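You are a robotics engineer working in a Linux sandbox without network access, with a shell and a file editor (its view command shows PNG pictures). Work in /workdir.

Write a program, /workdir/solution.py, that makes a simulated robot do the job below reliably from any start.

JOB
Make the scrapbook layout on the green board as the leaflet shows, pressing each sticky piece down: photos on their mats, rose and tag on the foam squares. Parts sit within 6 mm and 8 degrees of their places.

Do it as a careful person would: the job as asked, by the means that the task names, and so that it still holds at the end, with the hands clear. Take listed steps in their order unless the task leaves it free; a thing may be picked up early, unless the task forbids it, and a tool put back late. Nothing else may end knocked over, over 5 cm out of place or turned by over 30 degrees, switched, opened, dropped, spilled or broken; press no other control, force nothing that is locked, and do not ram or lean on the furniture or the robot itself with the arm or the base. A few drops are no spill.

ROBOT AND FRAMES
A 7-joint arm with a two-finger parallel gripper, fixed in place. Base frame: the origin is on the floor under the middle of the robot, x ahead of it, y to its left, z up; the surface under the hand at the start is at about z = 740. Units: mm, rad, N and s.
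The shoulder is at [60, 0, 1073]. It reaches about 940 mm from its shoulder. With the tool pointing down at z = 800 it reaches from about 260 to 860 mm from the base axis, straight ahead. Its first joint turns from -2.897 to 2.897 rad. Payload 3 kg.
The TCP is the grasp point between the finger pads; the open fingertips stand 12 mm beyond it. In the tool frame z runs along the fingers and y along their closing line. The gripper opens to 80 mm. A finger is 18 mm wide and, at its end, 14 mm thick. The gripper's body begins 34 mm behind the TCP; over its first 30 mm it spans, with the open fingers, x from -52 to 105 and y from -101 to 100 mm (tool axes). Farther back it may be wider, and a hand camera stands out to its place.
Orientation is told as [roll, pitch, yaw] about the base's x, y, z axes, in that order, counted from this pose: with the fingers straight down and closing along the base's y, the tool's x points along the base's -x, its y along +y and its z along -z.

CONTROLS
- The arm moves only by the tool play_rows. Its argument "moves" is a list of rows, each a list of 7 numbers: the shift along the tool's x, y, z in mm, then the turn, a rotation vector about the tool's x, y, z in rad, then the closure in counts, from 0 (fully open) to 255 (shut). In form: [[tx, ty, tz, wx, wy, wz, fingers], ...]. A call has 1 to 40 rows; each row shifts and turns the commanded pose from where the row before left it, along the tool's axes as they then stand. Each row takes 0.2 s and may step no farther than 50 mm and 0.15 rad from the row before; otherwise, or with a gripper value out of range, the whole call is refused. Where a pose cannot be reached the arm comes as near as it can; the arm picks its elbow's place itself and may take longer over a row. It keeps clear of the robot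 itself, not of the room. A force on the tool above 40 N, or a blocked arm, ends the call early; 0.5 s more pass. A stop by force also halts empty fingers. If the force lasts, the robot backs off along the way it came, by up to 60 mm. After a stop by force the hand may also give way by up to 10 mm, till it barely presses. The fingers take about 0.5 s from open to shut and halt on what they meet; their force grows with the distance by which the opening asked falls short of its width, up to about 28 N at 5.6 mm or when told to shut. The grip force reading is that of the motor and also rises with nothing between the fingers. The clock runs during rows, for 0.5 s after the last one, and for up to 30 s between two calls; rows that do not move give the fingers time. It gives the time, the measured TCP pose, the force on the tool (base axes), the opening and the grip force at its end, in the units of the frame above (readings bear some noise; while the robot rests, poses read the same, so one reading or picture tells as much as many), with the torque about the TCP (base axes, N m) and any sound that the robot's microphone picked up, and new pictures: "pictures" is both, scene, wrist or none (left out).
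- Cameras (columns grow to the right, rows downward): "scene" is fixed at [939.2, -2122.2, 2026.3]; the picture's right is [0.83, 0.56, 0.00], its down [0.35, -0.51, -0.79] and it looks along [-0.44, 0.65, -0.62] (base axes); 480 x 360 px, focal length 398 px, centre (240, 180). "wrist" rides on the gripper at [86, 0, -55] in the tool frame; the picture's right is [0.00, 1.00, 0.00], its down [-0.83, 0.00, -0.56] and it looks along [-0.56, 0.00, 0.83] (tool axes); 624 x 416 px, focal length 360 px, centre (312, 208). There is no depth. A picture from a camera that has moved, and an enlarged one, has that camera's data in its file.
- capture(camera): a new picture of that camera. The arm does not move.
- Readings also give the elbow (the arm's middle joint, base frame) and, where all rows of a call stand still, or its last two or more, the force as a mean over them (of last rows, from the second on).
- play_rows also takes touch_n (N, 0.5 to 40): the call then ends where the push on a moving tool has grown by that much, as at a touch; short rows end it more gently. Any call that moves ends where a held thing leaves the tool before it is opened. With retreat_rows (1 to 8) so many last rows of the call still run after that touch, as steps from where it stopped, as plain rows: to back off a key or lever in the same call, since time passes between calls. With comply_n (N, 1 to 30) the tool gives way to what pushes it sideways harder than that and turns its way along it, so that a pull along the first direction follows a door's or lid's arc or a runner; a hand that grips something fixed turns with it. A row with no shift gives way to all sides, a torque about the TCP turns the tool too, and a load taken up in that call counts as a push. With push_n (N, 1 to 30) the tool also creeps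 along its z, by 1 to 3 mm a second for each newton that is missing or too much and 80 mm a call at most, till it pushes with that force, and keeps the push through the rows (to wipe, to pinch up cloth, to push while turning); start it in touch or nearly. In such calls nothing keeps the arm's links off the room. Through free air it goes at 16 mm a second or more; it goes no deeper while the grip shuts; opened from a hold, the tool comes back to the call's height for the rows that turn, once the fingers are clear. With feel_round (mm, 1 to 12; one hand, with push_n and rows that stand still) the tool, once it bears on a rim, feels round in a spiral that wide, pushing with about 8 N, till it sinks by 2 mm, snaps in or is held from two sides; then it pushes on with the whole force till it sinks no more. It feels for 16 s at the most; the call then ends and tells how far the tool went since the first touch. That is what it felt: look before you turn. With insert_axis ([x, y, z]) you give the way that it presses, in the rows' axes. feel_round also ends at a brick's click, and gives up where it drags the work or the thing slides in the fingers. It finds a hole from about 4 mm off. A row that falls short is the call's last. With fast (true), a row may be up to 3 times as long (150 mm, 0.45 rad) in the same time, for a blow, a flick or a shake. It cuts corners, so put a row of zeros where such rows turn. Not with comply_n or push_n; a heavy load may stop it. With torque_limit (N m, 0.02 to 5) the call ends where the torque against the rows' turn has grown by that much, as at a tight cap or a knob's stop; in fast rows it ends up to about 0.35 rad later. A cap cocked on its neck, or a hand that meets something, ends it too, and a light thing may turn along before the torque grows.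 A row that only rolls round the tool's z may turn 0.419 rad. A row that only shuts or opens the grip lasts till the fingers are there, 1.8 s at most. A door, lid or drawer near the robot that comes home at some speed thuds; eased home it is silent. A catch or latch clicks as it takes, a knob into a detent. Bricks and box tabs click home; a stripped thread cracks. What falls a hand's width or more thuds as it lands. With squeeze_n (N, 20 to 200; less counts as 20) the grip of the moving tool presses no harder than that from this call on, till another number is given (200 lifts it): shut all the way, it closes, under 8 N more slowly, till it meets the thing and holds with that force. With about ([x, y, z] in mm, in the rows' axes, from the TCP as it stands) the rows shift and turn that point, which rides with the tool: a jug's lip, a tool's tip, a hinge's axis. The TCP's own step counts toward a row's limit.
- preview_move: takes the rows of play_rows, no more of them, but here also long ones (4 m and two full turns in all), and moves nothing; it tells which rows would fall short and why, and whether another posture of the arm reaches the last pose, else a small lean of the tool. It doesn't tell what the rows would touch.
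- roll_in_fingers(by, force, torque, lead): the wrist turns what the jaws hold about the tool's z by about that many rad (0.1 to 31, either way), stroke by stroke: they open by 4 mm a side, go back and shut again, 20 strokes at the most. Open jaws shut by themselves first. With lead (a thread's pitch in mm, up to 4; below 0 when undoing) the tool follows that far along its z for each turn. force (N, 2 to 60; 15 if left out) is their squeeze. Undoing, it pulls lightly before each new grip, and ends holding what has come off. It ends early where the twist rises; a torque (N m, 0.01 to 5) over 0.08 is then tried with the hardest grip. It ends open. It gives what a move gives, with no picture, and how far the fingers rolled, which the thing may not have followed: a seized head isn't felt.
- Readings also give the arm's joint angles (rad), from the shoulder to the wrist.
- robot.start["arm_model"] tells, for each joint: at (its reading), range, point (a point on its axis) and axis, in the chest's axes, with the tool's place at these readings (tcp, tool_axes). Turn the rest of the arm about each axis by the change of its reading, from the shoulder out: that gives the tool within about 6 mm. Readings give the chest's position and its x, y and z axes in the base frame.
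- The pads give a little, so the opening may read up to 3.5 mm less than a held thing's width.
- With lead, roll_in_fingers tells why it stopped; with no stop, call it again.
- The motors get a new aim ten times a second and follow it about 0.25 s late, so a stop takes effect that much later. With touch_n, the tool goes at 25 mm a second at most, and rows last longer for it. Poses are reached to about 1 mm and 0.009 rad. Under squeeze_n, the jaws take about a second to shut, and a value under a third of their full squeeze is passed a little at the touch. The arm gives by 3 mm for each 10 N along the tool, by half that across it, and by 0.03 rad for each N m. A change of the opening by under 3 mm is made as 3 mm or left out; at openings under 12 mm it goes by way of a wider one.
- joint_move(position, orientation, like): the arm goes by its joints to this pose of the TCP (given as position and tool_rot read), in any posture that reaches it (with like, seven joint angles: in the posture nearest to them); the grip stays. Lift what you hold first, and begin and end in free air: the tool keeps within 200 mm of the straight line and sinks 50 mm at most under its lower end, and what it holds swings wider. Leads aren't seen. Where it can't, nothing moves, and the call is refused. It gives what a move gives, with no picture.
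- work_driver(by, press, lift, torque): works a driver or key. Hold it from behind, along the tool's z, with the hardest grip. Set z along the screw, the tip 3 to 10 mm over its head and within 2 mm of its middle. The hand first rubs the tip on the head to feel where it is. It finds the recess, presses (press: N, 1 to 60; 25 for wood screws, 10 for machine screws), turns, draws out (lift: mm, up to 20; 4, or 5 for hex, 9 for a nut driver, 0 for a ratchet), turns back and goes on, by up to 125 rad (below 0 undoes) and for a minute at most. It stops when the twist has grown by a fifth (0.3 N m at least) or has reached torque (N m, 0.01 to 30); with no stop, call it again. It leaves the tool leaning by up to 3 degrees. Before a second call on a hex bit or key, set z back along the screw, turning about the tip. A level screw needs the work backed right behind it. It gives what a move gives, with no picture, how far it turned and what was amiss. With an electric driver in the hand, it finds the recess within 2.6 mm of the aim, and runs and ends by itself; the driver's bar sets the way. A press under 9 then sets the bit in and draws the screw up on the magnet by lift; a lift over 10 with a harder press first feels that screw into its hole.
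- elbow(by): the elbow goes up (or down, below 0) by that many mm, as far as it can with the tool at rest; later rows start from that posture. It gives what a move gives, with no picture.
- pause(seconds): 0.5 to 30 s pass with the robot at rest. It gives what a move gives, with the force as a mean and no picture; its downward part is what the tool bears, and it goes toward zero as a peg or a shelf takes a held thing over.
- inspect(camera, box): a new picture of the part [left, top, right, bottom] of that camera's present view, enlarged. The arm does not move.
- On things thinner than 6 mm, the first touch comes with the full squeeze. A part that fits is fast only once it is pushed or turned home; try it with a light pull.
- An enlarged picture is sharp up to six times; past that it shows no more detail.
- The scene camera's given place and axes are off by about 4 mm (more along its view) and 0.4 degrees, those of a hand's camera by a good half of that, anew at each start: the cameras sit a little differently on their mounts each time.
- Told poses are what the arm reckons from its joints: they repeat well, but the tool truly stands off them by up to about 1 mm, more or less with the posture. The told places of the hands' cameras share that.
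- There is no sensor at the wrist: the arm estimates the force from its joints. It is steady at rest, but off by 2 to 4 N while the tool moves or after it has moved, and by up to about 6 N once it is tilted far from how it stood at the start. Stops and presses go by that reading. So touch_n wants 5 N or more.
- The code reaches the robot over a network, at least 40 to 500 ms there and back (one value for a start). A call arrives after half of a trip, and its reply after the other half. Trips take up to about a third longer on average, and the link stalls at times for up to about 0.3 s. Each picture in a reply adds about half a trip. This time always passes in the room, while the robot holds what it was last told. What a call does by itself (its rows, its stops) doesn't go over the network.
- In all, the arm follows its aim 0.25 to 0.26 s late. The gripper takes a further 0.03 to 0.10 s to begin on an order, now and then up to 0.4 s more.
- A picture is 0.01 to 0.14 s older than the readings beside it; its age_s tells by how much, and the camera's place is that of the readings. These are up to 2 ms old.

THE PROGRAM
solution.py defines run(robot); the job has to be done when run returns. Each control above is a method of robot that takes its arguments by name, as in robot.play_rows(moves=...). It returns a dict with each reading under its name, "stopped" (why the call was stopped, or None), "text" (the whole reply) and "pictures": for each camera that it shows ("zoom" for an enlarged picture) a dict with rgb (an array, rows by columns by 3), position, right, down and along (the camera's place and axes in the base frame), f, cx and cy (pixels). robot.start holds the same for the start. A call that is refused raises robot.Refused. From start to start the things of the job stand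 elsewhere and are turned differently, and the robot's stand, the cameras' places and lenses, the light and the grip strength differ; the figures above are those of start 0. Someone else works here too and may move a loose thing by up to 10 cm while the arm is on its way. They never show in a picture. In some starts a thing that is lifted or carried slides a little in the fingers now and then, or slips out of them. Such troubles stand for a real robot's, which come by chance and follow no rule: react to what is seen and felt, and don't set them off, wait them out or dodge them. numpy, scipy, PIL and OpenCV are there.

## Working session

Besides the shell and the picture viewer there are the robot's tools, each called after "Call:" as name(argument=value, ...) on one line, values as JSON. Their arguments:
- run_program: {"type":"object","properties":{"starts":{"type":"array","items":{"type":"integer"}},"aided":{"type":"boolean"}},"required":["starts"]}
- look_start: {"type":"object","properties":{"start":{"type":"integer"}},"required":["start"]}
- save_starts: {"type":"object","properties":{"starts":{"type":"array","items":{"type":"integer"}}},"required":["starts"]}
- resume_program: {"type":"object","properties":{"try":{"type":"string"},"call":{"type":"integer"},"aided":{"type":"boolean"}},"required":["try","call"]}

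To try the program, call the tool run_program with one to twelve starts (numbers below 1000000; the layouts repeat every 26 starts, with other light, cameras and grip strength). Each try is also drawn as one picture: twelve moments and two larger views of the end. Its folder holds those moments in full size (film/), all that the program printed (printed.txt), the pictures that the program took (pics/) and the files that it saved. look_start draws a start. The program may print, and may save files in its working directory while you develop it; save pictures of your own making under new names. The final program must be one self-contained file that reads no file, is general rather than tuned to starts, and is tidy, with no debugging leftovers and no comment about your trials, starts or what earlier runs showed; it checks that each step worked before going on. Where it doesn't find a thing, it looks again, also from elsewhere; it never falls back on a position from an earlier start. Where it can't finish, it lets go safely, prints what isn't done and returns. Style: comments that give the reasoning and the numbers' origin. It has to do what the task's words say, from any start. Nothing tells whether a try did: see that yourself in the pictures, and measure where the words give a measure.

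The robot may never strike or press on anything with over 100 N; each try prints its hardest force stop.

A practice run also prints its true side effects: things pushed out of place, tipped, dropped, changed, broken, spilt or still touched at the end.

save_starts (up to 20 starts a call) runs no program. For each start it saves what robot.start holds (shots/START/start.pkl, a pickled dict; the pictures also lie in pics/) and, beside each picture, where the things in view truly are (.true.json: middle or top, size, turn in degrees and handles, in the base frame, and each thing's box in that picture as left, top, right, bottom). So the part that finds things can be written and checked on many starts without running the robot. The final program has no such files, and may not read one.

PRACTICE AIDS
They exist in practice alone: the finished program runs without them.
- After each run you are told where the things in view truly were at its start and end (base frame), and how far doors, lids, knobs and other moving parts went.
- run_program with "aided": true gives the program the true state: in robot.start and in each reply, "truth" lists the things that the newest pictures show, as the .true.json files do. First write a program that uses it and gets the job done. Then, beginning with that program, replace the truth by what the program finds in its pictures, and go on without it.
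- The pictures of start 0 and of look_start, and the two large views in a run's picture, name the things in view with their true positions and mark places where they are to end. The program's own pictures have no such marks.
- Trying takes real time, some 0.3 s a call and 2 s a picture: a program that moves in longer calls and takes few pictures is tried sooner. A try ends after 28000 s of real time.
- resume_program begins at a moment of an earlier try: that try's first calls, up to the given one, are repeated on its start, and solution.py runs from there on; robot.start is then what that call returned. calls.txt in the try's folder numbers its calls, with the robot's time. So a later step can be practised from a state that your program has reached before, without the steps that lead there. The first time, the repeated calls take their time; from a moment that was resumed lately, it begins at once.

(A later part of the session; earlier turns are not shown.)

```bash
        corners = [(x, y, -34) for x in (-52, 105) for y in (-101, 101)]
        u, v, _ = carry(inv(self.board) @ tool, corners).T
        return max(0, v.max() - 195, np.abs(u).max() - 480)

    def plan_release(self, piece, held, width, arm, heading):
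        """The cost and the tool pose for letting go over the place, or None. Fingers that rub the
        page would drag it along, so they stay 1.2 mm clear and the piece falls the last bit."""
        options = []
        for k in range(piece.sketch.turns):
            tool = self.goal(piece) @ pose_at(yaw=2 * np.pi * k / piece.sketch.turns) @ inv(held)
            tips = carry(tool, lift(tip_prints(width, width + 6), TIP))
            fall = max(0.8, (self.height(tips, piece) + 1.2 - tips[:, 2]).max())
            if arm.reaches(tool):
                cost = 0.3 * fall + 0.2 * abs(arm.heading(tool) - heading) + self.overhang(tool)
                options.append((cost, raised(tool, fall)))
        return min(options, key=lambda option: option[0], default=None)

    def plan_grasp(self, piece, arm):
        """The best grip by two opposite edges: deep, central, with room for the fingers, within
        reach, and good for laying the piece down as well."""
        rim = carry(piece.pose, lift(piece.sketch.rim))
        # Fingertips 2 mm below a thin piece hold it well; on foam they stay above its rails.
        depth = min(piece.sketch.thick + 2, 4.5)
        options = []
        for quarter, slide in itertools.product(range(4), (0, -6, 6, -12, 12, -20, 20)):
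            heading = yaw_of(piece.pose) + (quarter + 1) * np.pi / 2
            frame = pose_at(*piece.pose[:2, 3], 0, heading) @ pose_at(slide)
            own = carry(inv(frame), rim)
            if min(-own[:, 0].min(), own[:, 0].max()) < 8:
                continue
            band = own[np.abs(own[:, 0]) <= 9]
            low, high = band[:, 1].min(), band[:, 1].max()
            edge = min(band[np.abs(band[:, 1] - side) < 1.5, 2].mean() for side in (low, high))
            frame, width = frame @ pose_at(0, (low + high) / 2), high - low

            # At the rim of the arm's reach the hand leans in, about the jaws' closing line.
            leaning = (hand_at(*frame[:2, 3], edge - depth, heading, pitch) @ pose_at(z=-TIP)
                       for pitch in (0, -0.1, 0.1, -0.2, 0.2, -0.3, 0.3))
            tool = next((pose for pose in leaning if arm.reaches(pose)), None)
            if tool is None or width > 74:
                continue
            release = self.plan_release(piece, inv(tool) @ piece.pose, width, arm, arm.heading(tool))
            if release is None:
                continue
            corner = 9 * np.sin(tilt_of(tool))
            for room in (min(6, (80 - width) / 2), 3.5):
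                prints = carry(frame, lift(tip_prints(width, width + 2 * room)))
                floor = self.height(prints, piece).max()
                firm = floor < self.height(prints, piece, loose=False).max() + 0.1
                spare = edge - depth - corner - floor
                bite = depth + min(0, spare - (0.3 if firm else 1.0))
                cost = (release[0] - 2 * min(bite, 3) + 0.08 * abs(slide) + 0.05 * width - 0.3 * room
                        + 3 * tilt_of(tool) + 0.2 * self.overhang(tool)
                        + 0.4 * abs(wrap(heading - yaw_of(self.board) - 0.75 * np.pi))
                        + 2 * (spare < 1.5 and not firm) + 2 * piece.failed.count((quarter, slide)))
                options.append(SimpleNamespace(
                    cost=cost, key=(quarter, slide), tool=raised(tool, depth - bite), bite=bite,
                    width=width, opening=width + 2 * room, by_feel=firm and spare < 1.0))
        if not options:
            raise Trouble('no grip within reach')
        return min(options, key=lambda option: option.cost)


# ------------------------------------------------------------------------------------------------
# The job
# ------------------------------------------------------------------------------------------------

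CLOSE, WIDE, HIGH = 72, 125, 290  # heights of the TCP over the page for looking
TRIES = 12  # rounds of looking and handling that one piece may take


class Job:
    def __init__(self, robot):
        self.robot, self.arm, self.scene = robot, Arm(robot), Scene()
        self.tint, self.mount_error = np.zeros(3), np.zeros(3)
        self.page_z = 747.5  # the table at about 740, the board and the page; soon measured
        self.in_hand = None

    # --- Looking ---------------------------------------------------------------------------------

    def picture(self):
        """Pictures lag by up to 0.14 s, so they are taken after the arm has come to rest."""
        return self.view_of(self.robot.capture(camera='wrist'))

    def view_of(self, reply):
        return View({**self.arm.reply, **reply}, self.tint, self.mount_error)

    def look(self, point, heading, height):
        """A picture of a point of the board. The camera looks 34 degrees forward from 86 mm behind
        the fingers; from high up the hand is pitched, to look down more steeply."""
        pitch, back = (0.3, 70) if height >= HIGH else (0.0, 0.5 * (height - CLOSE))
        tool = hand_at(*point[:2], self.page_z + height, heading, pitch)
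        tool[:2, 3] -= back * np.array([np.cos(heading), np.sin(heading)])
        for _ in range(30):
            if not self.arm.reaches(tool):
                tool[:2, 3] += 0.01 * (self.arm.shoulder[:2] - tool[:2, 3])
        self.rise(min(height, CLOSE) - 30)
        self.arm.move(tool)
        return self.picture()

    def rise(self, height):
        """Straight up, if the hand is lower than this over the page."""
        lack = self.page_z + height - self.arm.pose[2, 3]
        if lack > 0:
            self.arm.move(raised(self.arm.pose, lack), step=20, rest=0)

    def look_twice(self, pose, height):
        """Two pictures at right angles, which tell height and tilt too. The turning hand stays
        80 mm in from the board's far edge, away from the leaflet."""
        board = self.scene.board
        u, v, _ = (inv(board) @ pose)[:3, 3]
        headings = sorted((yaw_of(board) + np.pi / 2, yaw_of(board) + np.pi),
                          key=lambda h: abs(wrap(h - self.arm.heading(self.arm.pose))))
        return [self.look(carry(board, (u, min(v, 80), 0)), h, height) for h in headings]

    def survey(self):
        """The whole board in three pictures from above."""
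        board = self.scene.board
        side = 1 if (inv(board) @ self.arm.pose)[0, 3] < 0 else -1
        return [self.look(carry(board, (side * u, 0, 0)), yaw_of(board) + np.pi / 2, HIGH)
                for u in (-240, 0, 240)]

    def green_middle(self, view):
        """The middle of the board's green in a picture, or None. That green sets the colour balance."""
        plan, points = plan_view([view], pose_at(*view.eye[:2], self.page_z), (600, 600), 6)
        green = (plan[..., 1] < -0.27) & (plan[..., 2] < -0.1) & (plan[..., 2] > -0.55)
        if green.sum() < 200:
            return None
        self.tint = self.tint + np.median(plan[green], 0) - shade(COLOURS['board'])
        return np.median(points[green], 0)

    def find_page(self):
        """Look from high up where green shows, then all round the robot, till the page is seen."""
        arm = self.arm
        turns = arm.bearing(arm.pose) + np.array([0, 0.6, -0.6, 1.2, -1.2])
        round_about = [arm.shoulder + 520 * np.array([np.cos(a), np.sin(a), 0]) for a in turns]
        self.rise(HIGH)
        for spot in round_about:
            for _ in range(2):
                green = self.green_middle(self.picture())
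                point = spot if green is None or _ else green
                view = self.look(point, arm.bearing(pose_at(*point)), HIGH + 30)
                rough = search(PAGE, [view], pose_at(*point[:2], self.page_z), (420, 420), keep=3)
                match = max((fit(PAGE, pose, [view], 6, 0.05, rise=5, rounds=18) for pose in rough),
                            key=lambda m: m.quality)
                if match.quality > 0.52 and match.seen > 0.5:
                    self.scene.set_page(match.pose)
                    return
        raise Trouble('the page is nowhere to be seen')

    def track_page(self, view):
        """Follow the page, which lies loose and creeps a little; tells whether it was seen."""
        bare = [copy.copy(view).blank(self.scene.bodies())]
        for shift in (1.5, 7):
            match = fit(PAGE, self.scene.page, bare, shift, shift / 250)
            if match.edge > 0.55:
                self.scene.set_page(match.pose)
                return True
        return False

    def refind_page(self):
        """The page has been moved: find it anew, and look closely to be exact."""
        self.find_page()
        page = self.scene.page
        self.scene.set_page(raised(page, self.page_z - page[2, 3]))
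        self.track_page(self.look(page[:3, 3], yaw_of(page) + np.pi / 2, WIDE))

    def calibrate(self):
        """Touch the bare page for its height. Then see it from two sides: what the two pictures
        disagree by, with each other and with the touch, is the error of the camera's mount."""
        arm, scene = self.arm, self.scene
        scene.board = scene.page
        over = hand_at(*scene.page[:3, 3], yaw_of(scene.page) + np.pi / 2)
        arm.aim_jaws(0)
        arm.move(raised(over, TIP + 30))
        touch = arm.feel(raised(over, TIP - 30))
        if touch is None:
            raise Trouble('the page was not felt')
        self.page_z = touch[2, 3] - TIP
        self.rise(40)
        arm.aim_jaws(80)
        views = self.look_twice(scene.page, WIDE)
        page = raised(scene.page, self.page_z - scene.page[2, 3])
        found = [max((fit(PAGE, page, [view], 5, 0.015, rise=4, rounds=24) for _ in range(3)),
                     key=lambda m: m.quality) for view in views]
        if min(match.edge for match in found) < 0.5:
            raise Trouble('the page is not clear from close by')
        # seen + tool axes @ error = (x, y, page_z), for both pictures
        terms = np.vstack([np.c_[-view.tool[:3, :3], np.eye(3, 2)] for view in views])
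        seen = np.concatenate([match.pose[:3, 3] - (0, 0, self.page_z) for match in found])
        *error, x, y = np.linalg.lstsq(terms, seen, rcond=None)[0]
        self.mount_error = self.mount_error + error
        yaws = [yaw_of(match.pose) for match in found]
        scene.set_page(pose_at(x, y, self.page_z, yaws[0] + wrap(yaws[1] - yaws[0]) / 2))
        scene.board = raised(scene.page, -PAGE.thick)  # the page lies in the middle of the board

    def take_stock(self):
        """Find the waiting pieces. The best matches choose first, and no two share a spot."""
        scene, views = self.scene, self.survey()
        matches = []
        for sketch in {id(piece.sketch): piece.sketch for piece in scene.pieces}.values():
            level = raised(scene.board, RAILS_HIGH + sketch.thick)
            for pose in search(sketch, views, level, BOARD.size / 2, keep=8):
                matches.append((sketch, fit(sketch, pose, views, 2, 0.08, rounds=8)))
        for sketch, match in sorted(matches, key=lambda m: -m[1].quality):
            piece = next((p for p in scene.pieces if p.sketch is sketch and p.pose is None), None)
            middle = match.pose[None, :3, 3]
            free = scene.height(middle, None)[0] < self.page_z - 1
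            if piece and free and match.quality > 0.5:
                piece.pose = match.pose
                scene.add_rails(piece)
        # The foam squares are alike; each goes to the place on its own side.
        left, right = (piece for piece in scene.pieces if piece.sketch is FOAM)
        if left.pose is not None and (inv(scene.page) @ left.pose)[0, 3] > 0:
            left.pose, right.pose = right.pose, left.pose

    def believes(self, piece, match, views):
        """Whether a match seen from close by is this piece, and no look-alike."""
        if match.seen < 0.5 or match.edge < 0.5 or match.colour < 0.35 or match.quality < 0.55:
            return False
        for other in self.scene.pieces:
            if other.sketch is piece.sketch:
                if other is not piece and other.pose is not None and apart(other.pose, match.pose) < 12:
                    return False
            elif other.sketch.thick == piece.sketch.thick == LETTER_P.thick:
                if fit(other.sketch, match.pose, views, 1.5, 0.02, rounds=6).quality > match.quality:
                    return False
        return True

    def settle(self, piece, pose, views, free=False):
        """The best match near a pose among the ways the piece could rest there. With `free` it may
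        also lie otherwise, on something unknown, if the pictures clearly say so."""
        for shift in (3.0, 1.2):
            best = max((fit(piece.sketch, rest, views, shift, shift / 30, rounds=8)
                        for rest in self.scene.rests(piece, pose)), key=lambda m: m.quality)
            pose = best.pose
        if free:
            other = fit(piece.sketch, pose, views, 2, 0.05, rise=2.5, tilt=0.12, rounds=20)
            lowest = carry(other.pose, lift(piece.sketch.outline, -piece.sketch.thick))[:, 2].min()
            if other.quality > best.quality + 0.05 and lowest > self.scene.board[2, 3] - 1:
                return other
        return best

    def hunt(self, piece):
        """Search round where the piece last was, then the whole board and the table round it."""
        scene = self.scene
        for nearby in (True, False, False) if piece.pose is not None else (False, False):
            if nearby:
                middle = pose_at(*piece.pose[:2, 3], self.page_z, yaw_of(scene.board))
                views, reach = self.look_twice(middle, WIDE), (110, 110)
            else:
                middle, views, reach = scene.board, self.survey(), BOARD.size / 2 + 80
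            rough = [pose for z in (0, RAILS_HIGH - PAGE.thick) for pose in
                     search(piece.sketch, views, raised(middle, z + piece.sketch.thick), reach, 6)]
            matches = sorted((self.settle(piece, pose, views) for pose in rough),
                             key=lambda m: -m.quality)
            tried = []
            for match in matches:
                if match.quality < 0.45 or len(tried) == 3:
                    break
                if all(apart(match.pose, pose) > 10 for pose in tried):
                    tried.append(match.pose)
                    close = self.look_twice(match.pose, CLOSE)
                    match = self.settle(piece, match.pose, close, free=True)
                    if self.believes(piece, match, close):
                        piece.pose, piece.astray = match.pose, False
                        self.track_page(close[-1])
                        return
        raise Trouble('not found')

    def locate(self, piece):
        """Look at the piece from close by, each time before it is touched."""
        scene = self.scene
        if piece.pose is not None and not piece.astray:
            laid = scene.miss(piece)[0] < 20
            tool = self.arm.pose if laid else scene.plan_grasp(piece, self.arm).tool
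            view = self.look(piece.pose[:3, 3], self.arm.heading(tool), CLOSE)
            match = fit(piece.sketch, piece.pose, [view], 3, 0.07)
            if self.believes(piece, match, [view]) and apart(match.pose, piece.pose) < 6:
                piece.pose = match.pose
                if laid and not self.track_page(view):
                    self.refind_page()
                    self.hunt(piece)
                return
        self.hunt(piece)

    # --- Handling --------------------------------------------------------------------------------

    def holds(self, width):
        """Foam squashes to about 0.7 of its width; empty jaws shut."""
        return 0.5 * width < self.arm.gap < width + 5

    def carry_to(self, piece, tool, **options):
        """Move the held piece, and keep track of it so that it can be found if it slips out."""
        arrived = self.arm.attempt(tool, **options)
        piece.pose = self.arm.pose @ self.in_hand.held
        if not (arrived and self.holds(self.in_hand.width)):
            raise Trouble(self.arm.reply['stopped'] or 'it slipped out')

    def carrying_height(self, piece, tool):
        """The pose lifted to where piece and fingers pass 8 mm over everything. That is low, so a
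        piece that slips out does not fall far."""
        underside = carry(tool @ self.in_hand.held, lift(piece.sketch.outline, -piece.sketch.thick))
        tips = carry(tool, lift(tip_prints(0, self.in_hand.width), TIP))
        return raised(tool, self.scene.summit(piece) + 8 - np.r_[underside, tips][:, 2].min())

    def pick(self, piece):
        arm, scene = self.arm, self.scene
        grasp = scene.plan_grasp(piece, arm)
        piece.failed.append(grasp.key)
        tips_z = grasp.tool[2, 3] - TIP
        above = max(scene.summit(None) + 6 - tips_z, 8)
        if abs(arm.heading(grasp.tool) - arm.heading(arm.pose)) > 0.3:
            arm.move(raised(grasp.tool, CLOSE - TIP), rest=0)
        arm.aim_jaws(grasp.opening)
        arm.move(raised(grasp.tool, above), step=25)
        if grasp.by_feel:
            # A piece that lies flat offers 2 mm of edge, so the floor is felt for. The fingers then
            # close just clear of it, as they would drag the page otherwise.
            touch = arm.feel(raised(grasp.tool, -5))
            if touch is None or touch[2, 3] > grasp.tool[2, 3] + grasp.bite - 0.3:
                raise Trouble('the fingers did not get down beside it')
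            arm.ease(raised(grasp.tool, touch[2, 3] + 0.3 - grasp.tool[2, 3]))
        else:
            arm.move(grasp.tool, step=4, touch_n=8)
            if abs(arm.pose[2, 3] - grasp.tool[2, 3]) > 0.5:
                arm.ease(grasp.tool)
        arm.set_jaws(0)
        self.in_hand = SimpleNamespace(piece=piece, held=inv(arm.pose) @ piece.pose, width=grasp.width)
        if not self.holds(grasp.width):
            raise Trouble('the fingers missed it')
        self.carry_to(piece, self.carrying_height(piece, arm.pose), step=8)
        piece.failed.remove(grasp.key)

    def check_grip(self, piece, view):
        """See how the piece really sits in the fingers: it turns as they close, and may slide."""
        match = fit(piece.sketch, piece.pose, [view], 3, 0.08)
        loose = fit(piece.sketch, match.pose, [view], 4, 0.08, rise=3, tilt=0.15, rounds=20)
        if loose.edge > match.edge + 0.1:
            match = loose
        if match.edge > 0.45:
            piece.pose = match.pose
            self.in_hand.held = inv(view.tool) @ match.pose

    def release_pose(self, piece):
        arm, grip = self.arm, self.in_hand
        plan = self.scene.plan_release(piece, grip.held, grip.width, arm, arm.heading(arm.pose))
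        if plan is None:
            raise Trouble('its place is out of reach with this grip')
        return plan[1]

    def place(self, piece):
        """Carry the piece over its place. One picture shows both it and the page's print, so the
        camera's remaining error cancels."""
        for _ in range(3):
            self.carry_to(piece, self.carrying_height(piece, self.release_pose(piece)), step=25)
            view = self.picture()
            self.check_grip(piece, view)
            if self.track_page(view):
                break
            self.refind_page()
        tool = self.release_pose(piece)
        self.carry_to(piece, raised(tool, 6), step=8)
        self.carry_to(piece, tool, step=3)
        self.arm.set_jaws(self.in_hand.width + 6)
        piece.pose, self.in_hand = self.scene.rests(piece, piece.pose)[0], None

    def press(self, piece):
        """Press the middle with shut fingertips. The arm gives 2.5 N/mm, so aiming 5 mm under the
        top makes about 12 N. The force and the height under load show that the piece is there."""
        arm = self.arm
        top = hand_at(*piece.pose[:3, 3], arm.heading(arm.pose))
        top = raised(top, TIP)
        arm.set_jaws(0)
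        arm.move(raised(top, 6), step=25)
        idle = arm.reply['contact_force'][2]
        arm.move(raised(top, -5), step=2.5, rest=4)
        force, high = arm.reply['contact_force'][2] - idle, arm.pose[2, 3] - top[2, 3]
        arm.move(raised(top, 12), step=5, rest=0)
        if abs(force) < 7 or not -2.5 < high < 1.5:
            raise Trouble(f'the press read {force:.0f} N at {high:+.1f} mm from its top')
        piece.stuck = inv(self.scene.page) @ piece.pose

    def let_go(self):
        """Set down what the fingers still hold, right where they are, and lift the hand clear."""
        arm, grip = self.arm, self.in_hand
        self.in_hand = None
        if grip and arm.gap > 10:
            piece = grip.piece
            piece.pose = arm.pose @ grip.held
            points = np.r_[carry(piece.pose, lift(piece.sketch.rim, -piece.sketch.thick)),
                           carry(arm.pose, lift(tip_prints(0, grip.width + 6), TIP))]
            fall = (points[:, 2] - self.scene.height(points, piece)).min() - 1.5
            if fall > 0:
                arm.attempt(raised(arm.pose, -fall), step=4, touch_n=6)
            arm.set_jaws(max(arm.gap, grip.width) + 6)
        lack = self.page_z + CLOSE - arm.pose[2, 3]
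        if lack > 0:
            arm.attempt(raised(arm.pose, lack), step=10)
        arm.set_jaws(80)

    def lay(self, piece):
        """Look, and do what the piece needs next, till it is pressed down on its place. Nothing
        sticks before the press, so up to then a piece can be taken up again."""
        trouble = 'it would not stay on its place'
        for done in range(TRIES):
            try:
                self.locate(piece)
                # Well within the 6 mm and 8 degrees asked; less strict once it has proved awkward.
                off, askew = self.scene.miss(piece)
                if max(off / 3.3, askew / 4.5) < (1 if done < 4 else 1.4):
                    self.press(piece)
                    return
                self.pick(piece)
                self.place(piece)
            except Trouble as error:
                trouble, piece.astray = str(error), True
                self.let_go()
                if trouble == 'not found':
                    break
        raise Trouble(trouble)

    def inspect(self):
        """A last look at the finished page; gives what is amiss with the pieces that lie on top."""
        scene = self.scene
        self.arm.aim_jaws(80)
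        views = self.look_twice(scene.page @ pose_at(35, -25), WIDE + 25)
        self.track_page(views[-1])
        faults = []
        for piece in scene.pieces:
            if piece.stuck is not None and all(p.support is not piece for p in scene.pieces):
                match = fit(piece.sketch, piece.pose, views, 3, 0.06)
                piece.pose = match.pose
                off, askew = scene.miss(piece)
                if match.quality < 0.45 or off > 6 or askew > 8:
                    faults.append(f'{piece.name}: not seen on its place in the last look')
        return faults

    def work(self):
        """Do the job; gives a list of what is not done."""
        for last_try in (False, False, True):
            try:
                self.find_page()
                self.calibrate()
                break
            except Trouble:
                if last_try:
                    raise
        self.take_stock()
        faults = []
        for piece in self.scene.pieces:
            try:
                if piece.support and piece.support.stuck is None:
                    raise Trouble(f'the {piece.support.name} is not down')
                self.lay(piece)
            except Trouble as error:
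                faults.append(f'{piece.name}: {error}')
        return faults + self.inspect()


def run(robot):
    job = Job(robot)
    try:
        faults = job.work()
    except (Trouble, robot.Refused) as error:
        faults = [f'stopped: {error}']
        faults += [piece.name for piece in job.scene.pieces if piece.stuck is None]
    job.let_go()
    print('Not done: ' + '; '.join(faults) if faults else 'All pieces are pressed down on their places.')
E
cat > dev/log.py <<'E'


# ---- development wrapper: logs against the truth, never decides by it ----
import pickle, time, traceback
TN={'red mat':'red photo mat','grey mat':'grey photo mat','letter P':'letter p tile','letter A':'letter a tile','letter R':'letter r tile','letter K':'letter k tile','left foam square':'large foam square','right foam square':'large foam square','tag':'journaling tag','rose':'chipboard rose'}
DROP=0.0
_Job=Job; LOG=open('log.txt','w'); SAVE=[]
def log(*a): print(*a,file=LOG); LOG.flush()
def fm(a): return '['+' '.join('%.1f'%v for v in a)+']'
class Job(_Job):
    truth=[]; rng=np.random.default_rng()
    def view_of(s,reply):
        v=_Job.view_of(s,reply); s.truth=reply.get('truth',[])
        r={k:x for k,x in {**s.arm.reply,**reply}.items() if k in('position','tool_rot','finger_gap','truth','time_s')}
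        pic=dict(reply['pictures']['wrist']); pic['png']=cv2.imencode('.png',pic.pop('rgb'))[1]; r['pic']=pic
        v.n=len(SAVE); SAVE.append(dict(kind='view',reply=r,tint=s.tint,mount=s.mount_error)); return v
    def state(s):
        sc=s.scene; return dict(page=sc.page,board=sc.board,rails=[(k.size,p) for k,p in sc.rails],pieces=[(p.pose,p.stuck) for p in sc.pieces])
    def vs(s,name,pose,sk):
        c=[t for t in s.truth if t['name']==TN.get(name,name) and 'yaw' in t]
        if not c: return 'no truth'
        mid=carry(pose,(0,0,-sk.thick/2)); t=min(c,key=lambda t:norm(mid-t['centre']))
        return 'err %s yaw %.1f tilt %.0f/%s'%(fm(s.scene.board[:3,:3].T@(mid-t['centre'])),np.degrees(wrap(yaw_of(pose)-np.radians(t['yaw']),2*np.pi/sk.turns)),np.degrees(tilt_of(pose)),t['tilt'])
    def at(s,pose): return fm([*(inv(s.scene.board)@pose)[:3,3],np.degrees(yaw_of(inv(s.scene.board)@pose))])
    def find_page(s):
        _Job.find_page(s); log('page',fm(s.scene.page[:3,3]),np.degrees(yaw_of(s.scene.page)).round(1),'tint',s.tint.round(2),'t',s.arm.reply['time_s'])
    def calibrate(s):
        _Job.calibrate(s); log('cal z %.1f'%s.page_z,fm(s.mount_error),s.vs('facing page',s.scene.page,PAGE))
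    def take_stock(s):
        _Job.take_stock(s); log('stock',[(p.name,None if p.pose is None else s.at(p.pose)) for p in s.scene.pieces])
    def believes(s,piece,m,views):
        b=_Job.believes(s,piece,m,views); log('  see',piece.name,b,'q %.2f c %.2f e %.2f s %.2f'%(m.quality,m.colour,m.edge,m.seen),s.at(m.pose),s.vs(piece.name,m.pose,piece.sketch),'v',[v.n for v in views])
        SAVE.append(dict(kind='believes',piece=piece.name,pose=m.pose,views=[v.n for v in views],state=s.state())); return b
    def hunt(s,piece):
        log('  HUNT',piece.name); SAVE.append(dict(kind='hunt',piece=piece.name,state=s.state())); _Job.hunt(s,piece)
    def track_page(s,view):
        b=_Job.track_page(s,view); m=Match(PAGE,s.scene.page,[copy.copy(view).blank(s.scene.bodies())]); log('    page',b,'e %.2f s %.2f'%(m.edge,m.seen),s.at(s.scene.page),s.vs('facing page',s.scene.page,PAGE)); return b
    def check_grip(s,piece,view):
        p0=piece.pose; _Job.check_grip(s,piece,view); m=Match(piece.sketch,piece.pose,[view]); e=inv(p0)@piece.pose
        log('    grip e %.2f gap %.1f'%(m.edge,s.arm.gap),'slid',fm([*e[:3,3],np.degrees(yaw_of(e)),np.degrees(tilt_of(e))]),s.vs(piece.name,piece.pose,piece.sketch),'v',view.n)
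        SAVE.append(dict(kind='grip',piece=piece.name,pose=p0,views=[view.n],state=s.state()))
    def pick(s,piece):
        g=s.scene.plan_grasp(piece,s.arm); log('  pick',g.key,'bite %.1f w %.1f open %.1f feel %s lean %.2f'%(g.bite,g.width,g.opening,g.by_feel,tilt_of(g.tool)),'t',s.arm.reply['time_s'])
        try: _Job.pick(s,piece)
        except Trouble as e: log('  TROUBLE pick',e,'gap',s.arm.gap,'dz %.1f'%(s.arm.pose[2,3]-g.tool[2,3])); raise
    def place(s,piece):
        try:
            if getattr(piece,'drops',0)<1 and s.rng.random()<DROP:
                piece.drops=1; a=s.arm.pose; b=s.carrying_height(piece,s.release_pose(piece)); t=s.rng.uniform(0.05,1.0)
                g=(b if t>0.5 else a).copy(); g[:3,3]=a[:3,3]+t*(b[:3,3]-a[:3,3]); g=g@motions([0,0,0,0,s.rng.normal()*0.1,s.rng.normal()*0.2])[0]; g=raised(g,4)
                if not s.arm.reaches(g): g=a
                s.carry_to(piece,g,step=25); s.arm.set_jaws(s.in_hand.width+8); log('  FORCED DROP at',s.at(piece.pose))
                s.arm.move(raised(s.arm.pose,15)); s.arm.set_jaws(0); piece.pose=pose_at(*s.rng.normal(size=2)*20)@piece.pose; raise Trouble('forced')
            _Job.place(s,piece)
        except Trouble as e: log('  TROUBLE place',e,'gap',s.arm.gap,s.at(piece.pose)); raise
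    def press(s,piece):
        log('  press miss',fm(s.scene.miss(piece)),'t',s.arm.reply['time_s']); mv=s.arm.move
        def move(goal,**k):
            mv(goal,**k)
            if k.get('rest')==4: log('    F',fm(s.scene.board[:3,:3].T@s.arm.reply['contact_force']),'d',fm(s.scene.board[:3,:3].T@(s.arm.pose-goal)[:3,3]-[0,0,5]))
        s.arm.move=move
        try: _Job.press(s,piece)
        except Trouble as e: log('  TROUBLE press',e); raise
        finally: del s.arm.move
    def lay(s,piece):
        log(piece.name); _Job.lay(s,piece)
_run=run
def run(robot):
    t0=time.process_time()
    try: _run(robot)
    except Exception: traceback.print_exc(); raise
    finally:
        log('cpu',time.process_time()-t0); pickle.dump(SAVE,open('save.pkl','wb'))
E
cat > dev/build.sh <<'E'
#!/bin/bash
cd /workdir; cat dev/p1_model.py dev/p2_vision.py dev/p3_arm.py dev/p4_job.py "$@" > solution.py; python -m py_compile solution.py && wc -l solution.py
E
chmod +x dev/build.sh; dev/build.sh dev/log.py
```

```text
1167 solution.py
```

Call:
run_program(starts=[101], aided=true)

```text
start 101: the program ran to its end; ended at 479 s after 358 calls; force stops 0; side effects: none; picture: runs/012_start101/film.png
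truly, at the start (base frame, mm): grey photo mat middle [170.0, 778.0, 754.0], turned -45.0 degrees; azalea photo middle [244.0, 704.0, 754.0], turned -45.0 degrees; red photo mat middle [99.0, 700.0, 754.0], turned -45.0 degrees; lake photo middle [32.0, 633.0, 754.0], turned -45.0 degrees; large foam square middle [177.0, 622.0, 755.0], turned -45.0 degrees; large foam square middle [410.0, 247.0, 755.0], turned -45.0 degrees; chipboard rose middle [110.0, 562.0, 754.0], turned -45.0 degrees; journaling tag middle [506.0, 187.0, 754.0], turned -45.0 degrees; leaf sprig middle [495.0, 297.0, 754.0], turned -45.0 degrees; letter p tile middle [658.0, 325.0, 754.0], turned -45.0 degrees; letter a tile middle [562.0, 421.0, 754.0], turned -45.0 degrees; letter r tile middle [594.0, 262.0, 754.0], turned -45.0 degrees; letter k tile middle [610.0, 373.0, 754.0], turned -45.0 degrees; facing page middle [339.0, 481.0, 747.0], turned -45.0 degrees; green project board middle [339.0, 481.0, 746.0], turned -45.0 degrees
truly, at the end (base frame, mm): grey photo mat middle [314.0, 448.0, 749.0], turned -45.0 degrees; azalea photo middle [313.0, 448.0, 750.0], turned -45.0 degrees; red photo mat middle [350.0, 359.0, 748.0], turned -45.0 degrees; lake photo middle [350.0, 358.0, 750.0], turned -45.0 degrees; chipboard rose middle [296.0, 508.0, 753.0], turned -45.0 degrees; journaling tag middle [388.0, 400.0, 753.0], turned -45.0 degrees; leaf sprig middle [238.0, 467.0, 748.0], turned -46.0 degrees; letter p tile middle [370.0, 517.0, 749.0], turned -44.0 degrees; letter a tile middle [399.0, 486.0, 749.0], turned -45.0 degrees; letter r tile middle [430.0, 457.0, 749.0], turned -46.0 degrees; letter k tile middle [460.0, 426.0, 749.0], turned -45.0 degrees; facing page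 middle [342.0, 484.0, 747.0], turned -45.0 degrees; green project board middle [340.0, 481.0, 746.0], turned -45.0 degrees; scrapbook layout leaflet middle [554.0, 703.0, 873.0], turned -38.0 degrees
All pieces are pressed down on their places.
```

```bash
cd /workdir && cat runs/012_start101/log.txt
```

```text
page [339.4 482.0 744.1] -45.1 tint [-0.08  0.01  0.03] t 3.1
cal z 748.1 [1.6 -0.4 -3.1] err [0.7 1.3 0.3] yaw -0.1 tilt 0/0
stock [('red mat', '[-325.2 -15.4 9.0 0.1]'), ('grey mat', '[-330.3 89.5 9.0 0.2]'), ('lake photo', '[-325.9 -110.8 9.0 0.4]'), ('azalea photo', '[-225.7 88.6 9.0 -0.1]'), ('leaf sprig', '[239.6 -20.2 9.0 0.2]'), ('letter P', '[334.2 113.6 10.0 -0.2]'), ('letter A', '[200.2 114.6 10.0 -0.0]'), ('letter R', '[334.5 24.1 10.0 0.1]'), ('letter K', '[268.0 114.0 10.0 -0.3]'), ('left foam square', '[-215.7 -15.6 12.0 -0.2]'), ('right foam square', '[214.8 -115.2 12.0 -0.1]'), ('tag', '[324.6 -89.8 9.0 -0.1]'), ('rose', '[-221.0 -105.9 9.0 1.2]')]
red mat
  see red mat True q 0.89 c 0.93 e 0.85 s 1.00 [-324.5 -15.4 9.0 0.2] err [0.7 1.4 0.6] yaw 0.1 tilt 0/0 v [7]
  pick (1, 0) bite 4.0 w 58.0 open 70.0 feel False lean 0.00 t 41.0
    grip e 0.70 gap 57.0 slid [-0.6 -0.1 -0.0 0.2 0.0] err [0.9 1.2 0.6] yaw -0.1 tilt 0/0 v 9
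    page True e 0.94 s 0.15 [0.4 0.4 1.5 -0.1] err [1.1 1.7 0.3] yaw -0.2 tilt 0/0
  see red mat True q 0.87 c 0.91 e 0.82 s 1.00 [94.5 -82.1 3.5 -0.9] err [0.3 1.0 1.1] yaw -1.0 tilt 0/0 v [11]
    page True e 0.78 s 0.46 [0.3 0.6 1.5 -0.0] err [1.0 1.9 0.3] yaw -0.1 tilt 0/0
  press miss [0.8 0.9] t 56.8
    F [1.4 -4.2 15.2] d [-0.4 0.4 -0.2]
grey mat
  see grey mat True q 0.90 c 0.88 e 0.92 s 1.00 [-330.2 89.6 9.0 0.1] err [0.1 1.1 0.6] yaw -0.0 tilt 0/0 v [13]
  pick (0, 0) bite 4.0 w 58.0 open 70.0 feel False lean 0.00 t 67.8
    grip e 0.78 gap 57.0 slid [0.3 -1.1 0.0 -0.2 0.0] err [0.8 0.6 0.1] yaw -0.6 tilt 0/1 v 15
    page True e 0.86 s 0.15 [0.2 0.3 1.5 -0.1] err [0.2 0.9 0.3] yaw -0.2 tilt 0/0
  TROUBLE place stopped in row 3: the held thing left the tool; the commanded pose is now the measured one gap 0.0 [5.8 -45.2 11.8 -0.1]
  HUNT grey mat
  see grey mat True q 0.76 c 0.90 e 0.65 s 2.00 [6.3 -45.2 3.5 0.0] err [0.5 0.6 0.1] yaw -0.1 tilt 0/0 v [20, 21]
    page True e 0.80 s 0.44 [0.0 0.5 1.5 -0.0] err [0.0 1.1 0.3] yaw -0.2 tilt 0/0
  press miss [1.5 0.1] t 92.9
    F [1.6 -3.5 10.8] d [0.1 0.2 -0.3]
lake photo
  see lake photo True q 0.82 c 0.72 e 0.95 s 1.00 [-325.3 -110.5 9.0 0.2] err [-0.3 1.0 0.6] yaw 0.1 tilt 0/0 v [23]
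  pick (1, 0) bite 4.0 w 50.0 open 62.0 feel False lean 0.00 t 103.8
    grip e 0.88 gap 49.1 slid [0.3 0.3 0.0 -0.4 0.0] err [0.6 0.9 0.6] yaw -0.5 tilt 0/0 v 25
    page True e 0.87 s 0.15 [0.7 0.9 1.5 -0.1] err [0.7 1.5 0.3] yaw -0.2 tilt 0/0
  see lake photo True q 0.83 c 0.72 e 0.95 s 1.00 [95.3 -82.0 5.5 -0.1] err [1.1 1.1 1.1] yaw -0.2 tilt 0/0 v [27]
    page True e 0.79 s 0.38 [0.6 0.8 1.5 0.0] err [0.5 1.3 0.3] yaw -0.1 tilt 0/0
  press miss [0.7 0.1] t 119.2
    F [0.5 -2.9 12.5] d [-0.3 0.1 -0.5]
azalea photo
  see azalea photo True q 0.65 c 0.46 e 0.91 s 1.00 [-224.9 89.7 9.0 -0.1] err [0.8 1.0 0.6] yaw -0.2 tilt 0/0 v [29]
  pick (0, 0) bite 4.0 w 50.0 open 62.0 feel False lean 0.00 t 129.6
    grip e 0.85 gap 49.1 slid [0.8 0.1 0.0 -0.3 0.0] err [0.7 1.8 0.9] yaw -0.6 tilt 0/0 v 31
    page True e 0.87 s 0.14 [0.2 0.9 1.5 -0.1] err [0.1 1.5 0.3] yaw -0.2 tilt 0/0
  see azalea photo True q 0.64 c 0.46 e 0.89 s 1.00 [5.0 -44.3 5.5 0.4] err [0.6 1.6 1.1] yaw -0.7 tilt 0/0 v [33]
    page True e 0.81 s 0.40 [-0.2 1.0 1.5 -0.0] err [-0.2 1.5 0.3] yaw -0.1 tilt 0/0
  press miss [0.5 0.4] t 143.8
    F [0.6 -2.9 10.9] d [-0.5 -0.1 -0.3]
leaf sprig
  see leaf sprig True q 0.81 c 0.73 e 0.90 s 1.00 [240.1 -19.2 9.0 0.5] err [0.4 1.4 0.6] yaw 0.4 tilt 0/0 v [35]
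  pick (0, 0) bite 4.0 w 43.7 open 55.7 feel False lean 0.00 t 152.9
    grip e 0.81 gap 43.8 slid [-0.1 -0.4 0.0 0.4 0.0] err [-0.5 0.8 0.5] yaw 1.2 tilt 0/0 v 37
    page True e 0.88 s 0.15 [-0.2 1.0 1.5 -0.0] err [0.5 0.9 0.3] yaw -0.1 tilt 0/0
  see leaf sprig True q 0.74 c 0.76 e 0.72 s 1.00 [-62.5 -84.0 3.5 -0.5] err [-0.4 1.6 1.1] yaw 0.4 tilt 0/0 v [39]
    page True e 0.78 s 0.33 [0.1 1.1 1.5 0.1] err [0.8 0.9 0.3] yaw -0.1 tilt 0/0
  press miss [1.2 0.5] t 168.4
    F [1.8 -2.3 11.0] d [0.1 0.3 -0.2]
letter P
  see letter P True q 0.83 c 0.84 e 0.81 s 1.00 [335.1 114.7 10.0 -0.1] err [0.1 0.0 1.1] yaw -0.3 tilt 0/0 v [41]
  pick (0, 0) bite 4.5 w 31.0 open 43.0 feel False lean 0.00 t 178.5
    grip e 0.84 gap 29.7 slid [-1.1 0.0 -0.0 -0.6 0.0] err [0.3 0.6 0.1] yaw -0.9 tilt 0/0 v 43
    page True e 0.86 s 0.24 [-0.5 1.2 1.5 -0.0] err [0.2 1.1 0.3] yaw -0.1 tilt 0/0
  see letter P True q 0.84 c 0.83 e 0.86 s 1.00 [-3.8 44.1 4.5 1.0] err [0.5 0.8 0.6] yaw -0.1 tilt 0/0 v [45]
    page True e 0.86 s 0.40 [-0.2 1.2 1.5 0.0] err [0.5 1.1 0.3] yaw -0.1 tilt 0/0
  press miss [0.9 1.0] t 193.2
    F [1.9 -3.0 10.3] d [0.1 -0.2 -0.0]
letter A
  see letter A True q 0.80 c 0.79 e 0.81 s 1.00 [200.0 114.5 10.0 0.3] err [0.8 0.1 1.1] yaw 0.2 tilt 0/0 v [47]
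  pick (0, 0) bite 4.5 w 36.0 open 48.0 feel False lean 0.00 t 202.9
    grip e 0.86 gap 35.0 slid [0.3 0.7 0.0 0.4 0.0] err [0.8 1.3 -0.0] yaw 0.6 tilt 0/0 v 49
    page True e 0.87 s 0.23 [-0.4 1.6 1.5 -0.0] err [0.3 1.5 0.3] yaw -0.1 tilt 0/0
  see letter A True q 0.81 c 0.78 e 0.85 s 1.00 [37.8 43.7 4.5 -0.3] err [0.4 1.1 0.6] yaw -0.4 tilt 0/0 v [51]
    page True e 0.87 s 0.37 [-0.4 1.4 1.5 0.0] err [0.3 1.3 0.3] yaw -0.1 tilt 0/0
  press miss [0.8 0.3] t 220.2
    F [1.9 -2.2 11.3] d [-0.1 0.4 -0.1]
letter R
  see letter R True q 0.85 c 0.88 e 0.83 s 1.00 [335.9 25.2 10.0 -0.2] err [1.5 0.4 1.1] yaw -0.3 tilt 0/0 v [53]
  pick (1, 0) bite 4.5 w 42.0 open 54.0 feel False lean 0.00 t 230.8
    grip e 0.81 gap 40.9 slid [-0.4 0.1 0.0 1.2 0.0] err [0.5 0.9 0.7] yaw 0.9 tilt 0/0 v 55
    page True e 0.93 s 0.22 [-0.2 1.5 1.5 0.2] err [0.5 1.4 0.3] yaw 0.1 tilt 0/0
  see letter R True q 0.84 c 0.86 e 0.83 s 1.00 [81.7 44.6 4.5 -0.8] err [1.2 1.1 0.6] yaw 0.1 tilt 0/0 v [57]
    page True e 0.91 s 0.33 [-0.3 1.4 1.5 0.1] err [0.4 1.3 0.3] yaw -0.0 tilt 0/0
  press miss [1.0 0.9] t 245.1
    F [1.1 -3.5 11.8] d [-0.8 0.6 -0.1]
letter K
  see letter K True q 0.82 c 0.81 e 0.83 s 1.00 [268.0 114.8 10.0 0.1] err [1.0 0.3 1.1] yaw -0.0 tilt 0/0 v [59]
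  pick (0, 0) bite 4.5 w 34.0 open 46.0 feel False lean 0.00 t 255.5
    grip e 0.84 gap 33.0 slid [0.3 0.0 0.0 0.5 0.0] err [0.5 -0.4 0.4] yaw 0.5 tilt 0/0 v 61
    page True e 0.89 s 0.14 [-0.3 2.0 1.5 0.1] err [0.4 1.8 0.3] yaw -0.0 tilt 0/0
  see letter K True q 0.83 c 0.79 e 0.87 s 1.00 [124.5 44.7 4.5 -0.3] err [0.1 1.2 0.6] yaw -0.5 tilt 0/0 v [63]
    page True e 0.90 s 0.21 [-0.4 1.9 1.5 0.3] err [0.2 1.7 0.3] yaw 0.2 tilt 0/0
  press miss [0.3 0.6] t 269.1
    F [0.7 -0.4 10.9] d [0.1 0.5 -0.0]
left foam square
  see left foam square True q 0.94 c 0.94 e 0.95 s 1.00 [-215.1 -15.0 12.0 -0.0] err [-0.2 1.6 1.1] yaw -0.1 tilt 0/0 v [65]
  pick (1, -6) bite 4.5 w 38.0 open 50.0 feel False lean 0.00 t 279.4
    grip e 0.72 gap 27.5 slid [-0.9 0.2 0.0 -1.1 0.0] err [-0.5 1.8 0.6] yaw -0.7 tilt 0/0 v 67
    page True e 0.92 s 0.11 [-0.5 1.9 1.5 0.1] err [0.9 1.1 0.3] yaw -0.1 tilt 0/0
  see left foam square True q 0.75 c 0.92 e 0.62 s 1.00 [-48.8 -14.5 6.5 0.8] err [0.7 1.7 0.6] yaw -0.3 tilt 0/0 v [69]
    page True e 0.93 s 0.19 [-0.8 2.1 1.5 0.2] err [0.6 1.2 0.3] yaw 0.1 tilt 0/0
  press miss [2.0 0.6] t 292.5
    F [2.8 -5.2 12.9] d [0.0 0.7 0.1]
right foam square
  see right foam square True q 0.83 c 0.76 e 0.92 s 1.00 [215.8 -114.1 12.0 0.1] err [1.3 1.3 1.1] yaw -0.1 tilt 0/0 v [71]
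  pick (0, 0) bite 4.5 w 38.0 open 50.0 feel False lean 0.00 t 302.9
  TROUBLE place stopped in row 6: the held thing left the tool; the commanded pose is now the measured one gap 0.0 [122.2 -44.5 22.1 -0.2]
  HUNT right foam square
  see right foam square True q 0.83 c 0.81 e 0.84 s 2.00 [171.7 -81.0 5.0 -0.7] err [0.4 1.3 1.1] yaw -0.9 tilt 0/0 v [76, 77]
    page True e 0.92 s 0.13 [-0.3 2.6 1.5 0.2] err [0.4 1.1 0.3] yaw 0.1 tilt 0/0
  pick (1, 0) bite 4.5 w 38.0 open 50.0 feel True lean 0.00 t 323.6
    grip e 0.67 gap 27.5 slid [-4.9 2.2 -1.9 -1.5 36.8] err [3.4 7.8 -0.5] yaw -1.2 tilt 37/0 v 79
    page True e 0.94 s 0.05 [-0.5 2.3 1.5 -0.0] err [0.9 1.4 0.3] yaw -0.1 tilt 0/0
  see right foam square True q 0.82 c 0.84 e 0.79 s 1.00 [91.4 -32.5 6.5 -87.6] err [0.1 1.1 -0.4] yaw 0.3 tilt 0/3 v [81]
  HUNT right foam square
  see right foam square True q 0.76 c 0.83 e 0.70 s 2.00 [91.2 -33.0 6.5 0.0] err [-0.1 0.7 -0.4] yaw -2.1 tilt 0/3 v [86, 87]
    page True e 0.79 s 0.16 [-0.9 2.4 1.5 0.2] err [0.5 1.6 0.3] yaw 0.1 tilt 0/0
  pick (0, 0) bite 4.5 w 38.0 open 50.0 feel True lean 0.00 t 358.5
    grip e 0.75 gap 27.1 slid [-1.1 7.1 -4.6 -3.2 1.2] err [-1.7 8.2 -5.3] yaw -3.8 tilt 1/3 v 89
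    page True e 0.93 s 0.06 [-0.7 2.8 1.5 -0.1] err [-0.0 1.3 0.3] yaw -0.2 tilt 0/0
  see right foam square True q 0.82 c 0.86 e 0.78 s 1.00 [95.8 -30.2 6.5 1.9] err [0.2 0.6 0.6] yaw -0.2 tilt 0/0 v [91]
  HUNT right foam square
  see right foam square True q 0.77 c 0.84 e 0.71 s 2.00 [96.2 -30.2 6.5 1.8] err [0.6 0.6 0.6] yaw -0.4 tilt 0/0 v [96, 97]
    page True e 0.78 s 0.16 [-0.8 2.2 1.5 0.2] err [-0.1 0.7 0.3] yaw 0.1 tilt 0/0
  pick (0, 0) bite 4.5 w 38.0 open 50.0 feel True lean 0.00 t 385.9
    grip e 0.66 gap 27.1 slid [4.1 0.9 0.0 1.0 0.0] err [4.7 1.9 0.3] yaw 1.4 tilt 0/0 v 99
    page True e 0.95 s 0.06 [0.2 2.4 1.5 0.0] err [0.9 0.9 0.3] yaw -0.1 tilt 0/0
  see right foam square True q 0.78 c 0.75 e 0.80 s 1.00 [90.1 -24.9 6.5 -1.3] err [0.3 0.3 0.6] yaw -0.4 tilt 0/0 v [101]
    page True e 0.83 s 0.19 [-0.4 2.6 1.5 0.0] err [0.3 1.1 0.3] yaw -0.1 tilt 0/0
  press miss [3.8 1.4] t 402.9
    F [1.3 -3.0 14.8] d [-0.1 0.6 -0.0]
tag
  see tag True q 0.87 c 0.80 e 0.94 s 1.00 [325.1 -89.3 9.0 -0.7] err [0.3 0.5 0.6] yaw -0.8 tilt 0/0 v [103]
  pick (0, 0) bite 4.0 w 44.0 open 56.0 feel False lean 0.00 t 412.6
    grip e 0.84 gap 42.9 slid [0.0 -0.1 0.0 0.6 0.0] err [0.2 1.7 0.4] yaw -0.4 tilt 0/0 v 105
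    page True e 0.92 s 0.03 [-0.2 3.2 1.5 -0.0] err [0.5 1.7 0.3] yaw -0.1 tilt 0/0
  see tag True q 0.85 c 0.85 e 0.86 s 1.00 [90.9 -23.8 8.5 -0.6] err [-0.3 1.3 1.1] yaw -0.7 tilt 0/0 v [107]
    page True e 0.83 s 0.14 [-0.5 2.8 1.5 0.2] err [0.2 1.2 0.3] yaw 0.1 tilt 0/0
  press miss [0.9 0.8] t 427.5
    F [1.6 -2.8 11.0] d [-0.4 0.6 -0.3]
rose
  see rose True q 0.84 c 0.82 e 0.86 s 1.00 [-220.7 -106.0 9.0 0.0] err [-1.0 0.4 0.6] yaw -0.1 tilt 0/0 v [109]
  pick (1, 0) bite 4.0 w 56.4 open 68.4 feel False lean 0.00 t 437.8
    grip e 0.82 gap 55.7 slid [-5.1 0.2 -3.6 -0.2 1.0] err [-5.2 1.4 -2.7] yaw -0.2 tilt 1/0 v 111
    page True e 0.92 s 0.07 [-0.6 3.1 1.5 0.2] err [0.1 1.6 0.3] yaw 0.1 tilt 0/0
  see rose True q 0.78 c 0.81 e 0.76 s 1.00 [-43.7 -14.0 8.5 0.7] err [0.1 0.8 1.1] yaw 0.6 tilt 0/0 v [113]
    page True e 0.91 s 0.17 [-1.0 2.9 1.5 0.4] err [-0.3 1.4 0.3] yaw 0.3 tilt 0/0
  pick (1, 0) bite 4.0 w 56.4 open 68.4 feel False lean 0.00 t 452.2
    grip e 0.73 gap 55.7 slid [-0.3 0.6 0.0 -0.1 0.0] err [-0.7 0.9 0.1] yaw 0.0 tilt 0/0 v 115
    page True e 0.85 s 0.07 [-0.7 3.5 1.5 0.2] err [-0.7 1.3 0.3] yaw 0.1 tilt 0/0
  see rose True q 0.78 c 0.81 e 0.76 s 1.00 [-49.9 -12.0 8.5 0.4] err [-0.5 1.5 1.1] yaw 0.3 tilt 0/0 v [117]
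    page True e 0.94 s 0.17 [-1.0 3.4 1.5 0.2] err [-1.0 1.2 0.3] yaw 0.0 tilt 0/0
  press miss [0.9 0.2] t 465.5
    F [1.8 -3.9 12.6] d [0.0 -0.0 -0.1]
    page True e 0.84 s 0.32 [-0.9 4.4 1.5 0.2] err [-0.2 1.4 0.3] yaw 0.1 tilt 0/0
cpu 31.865229966
```

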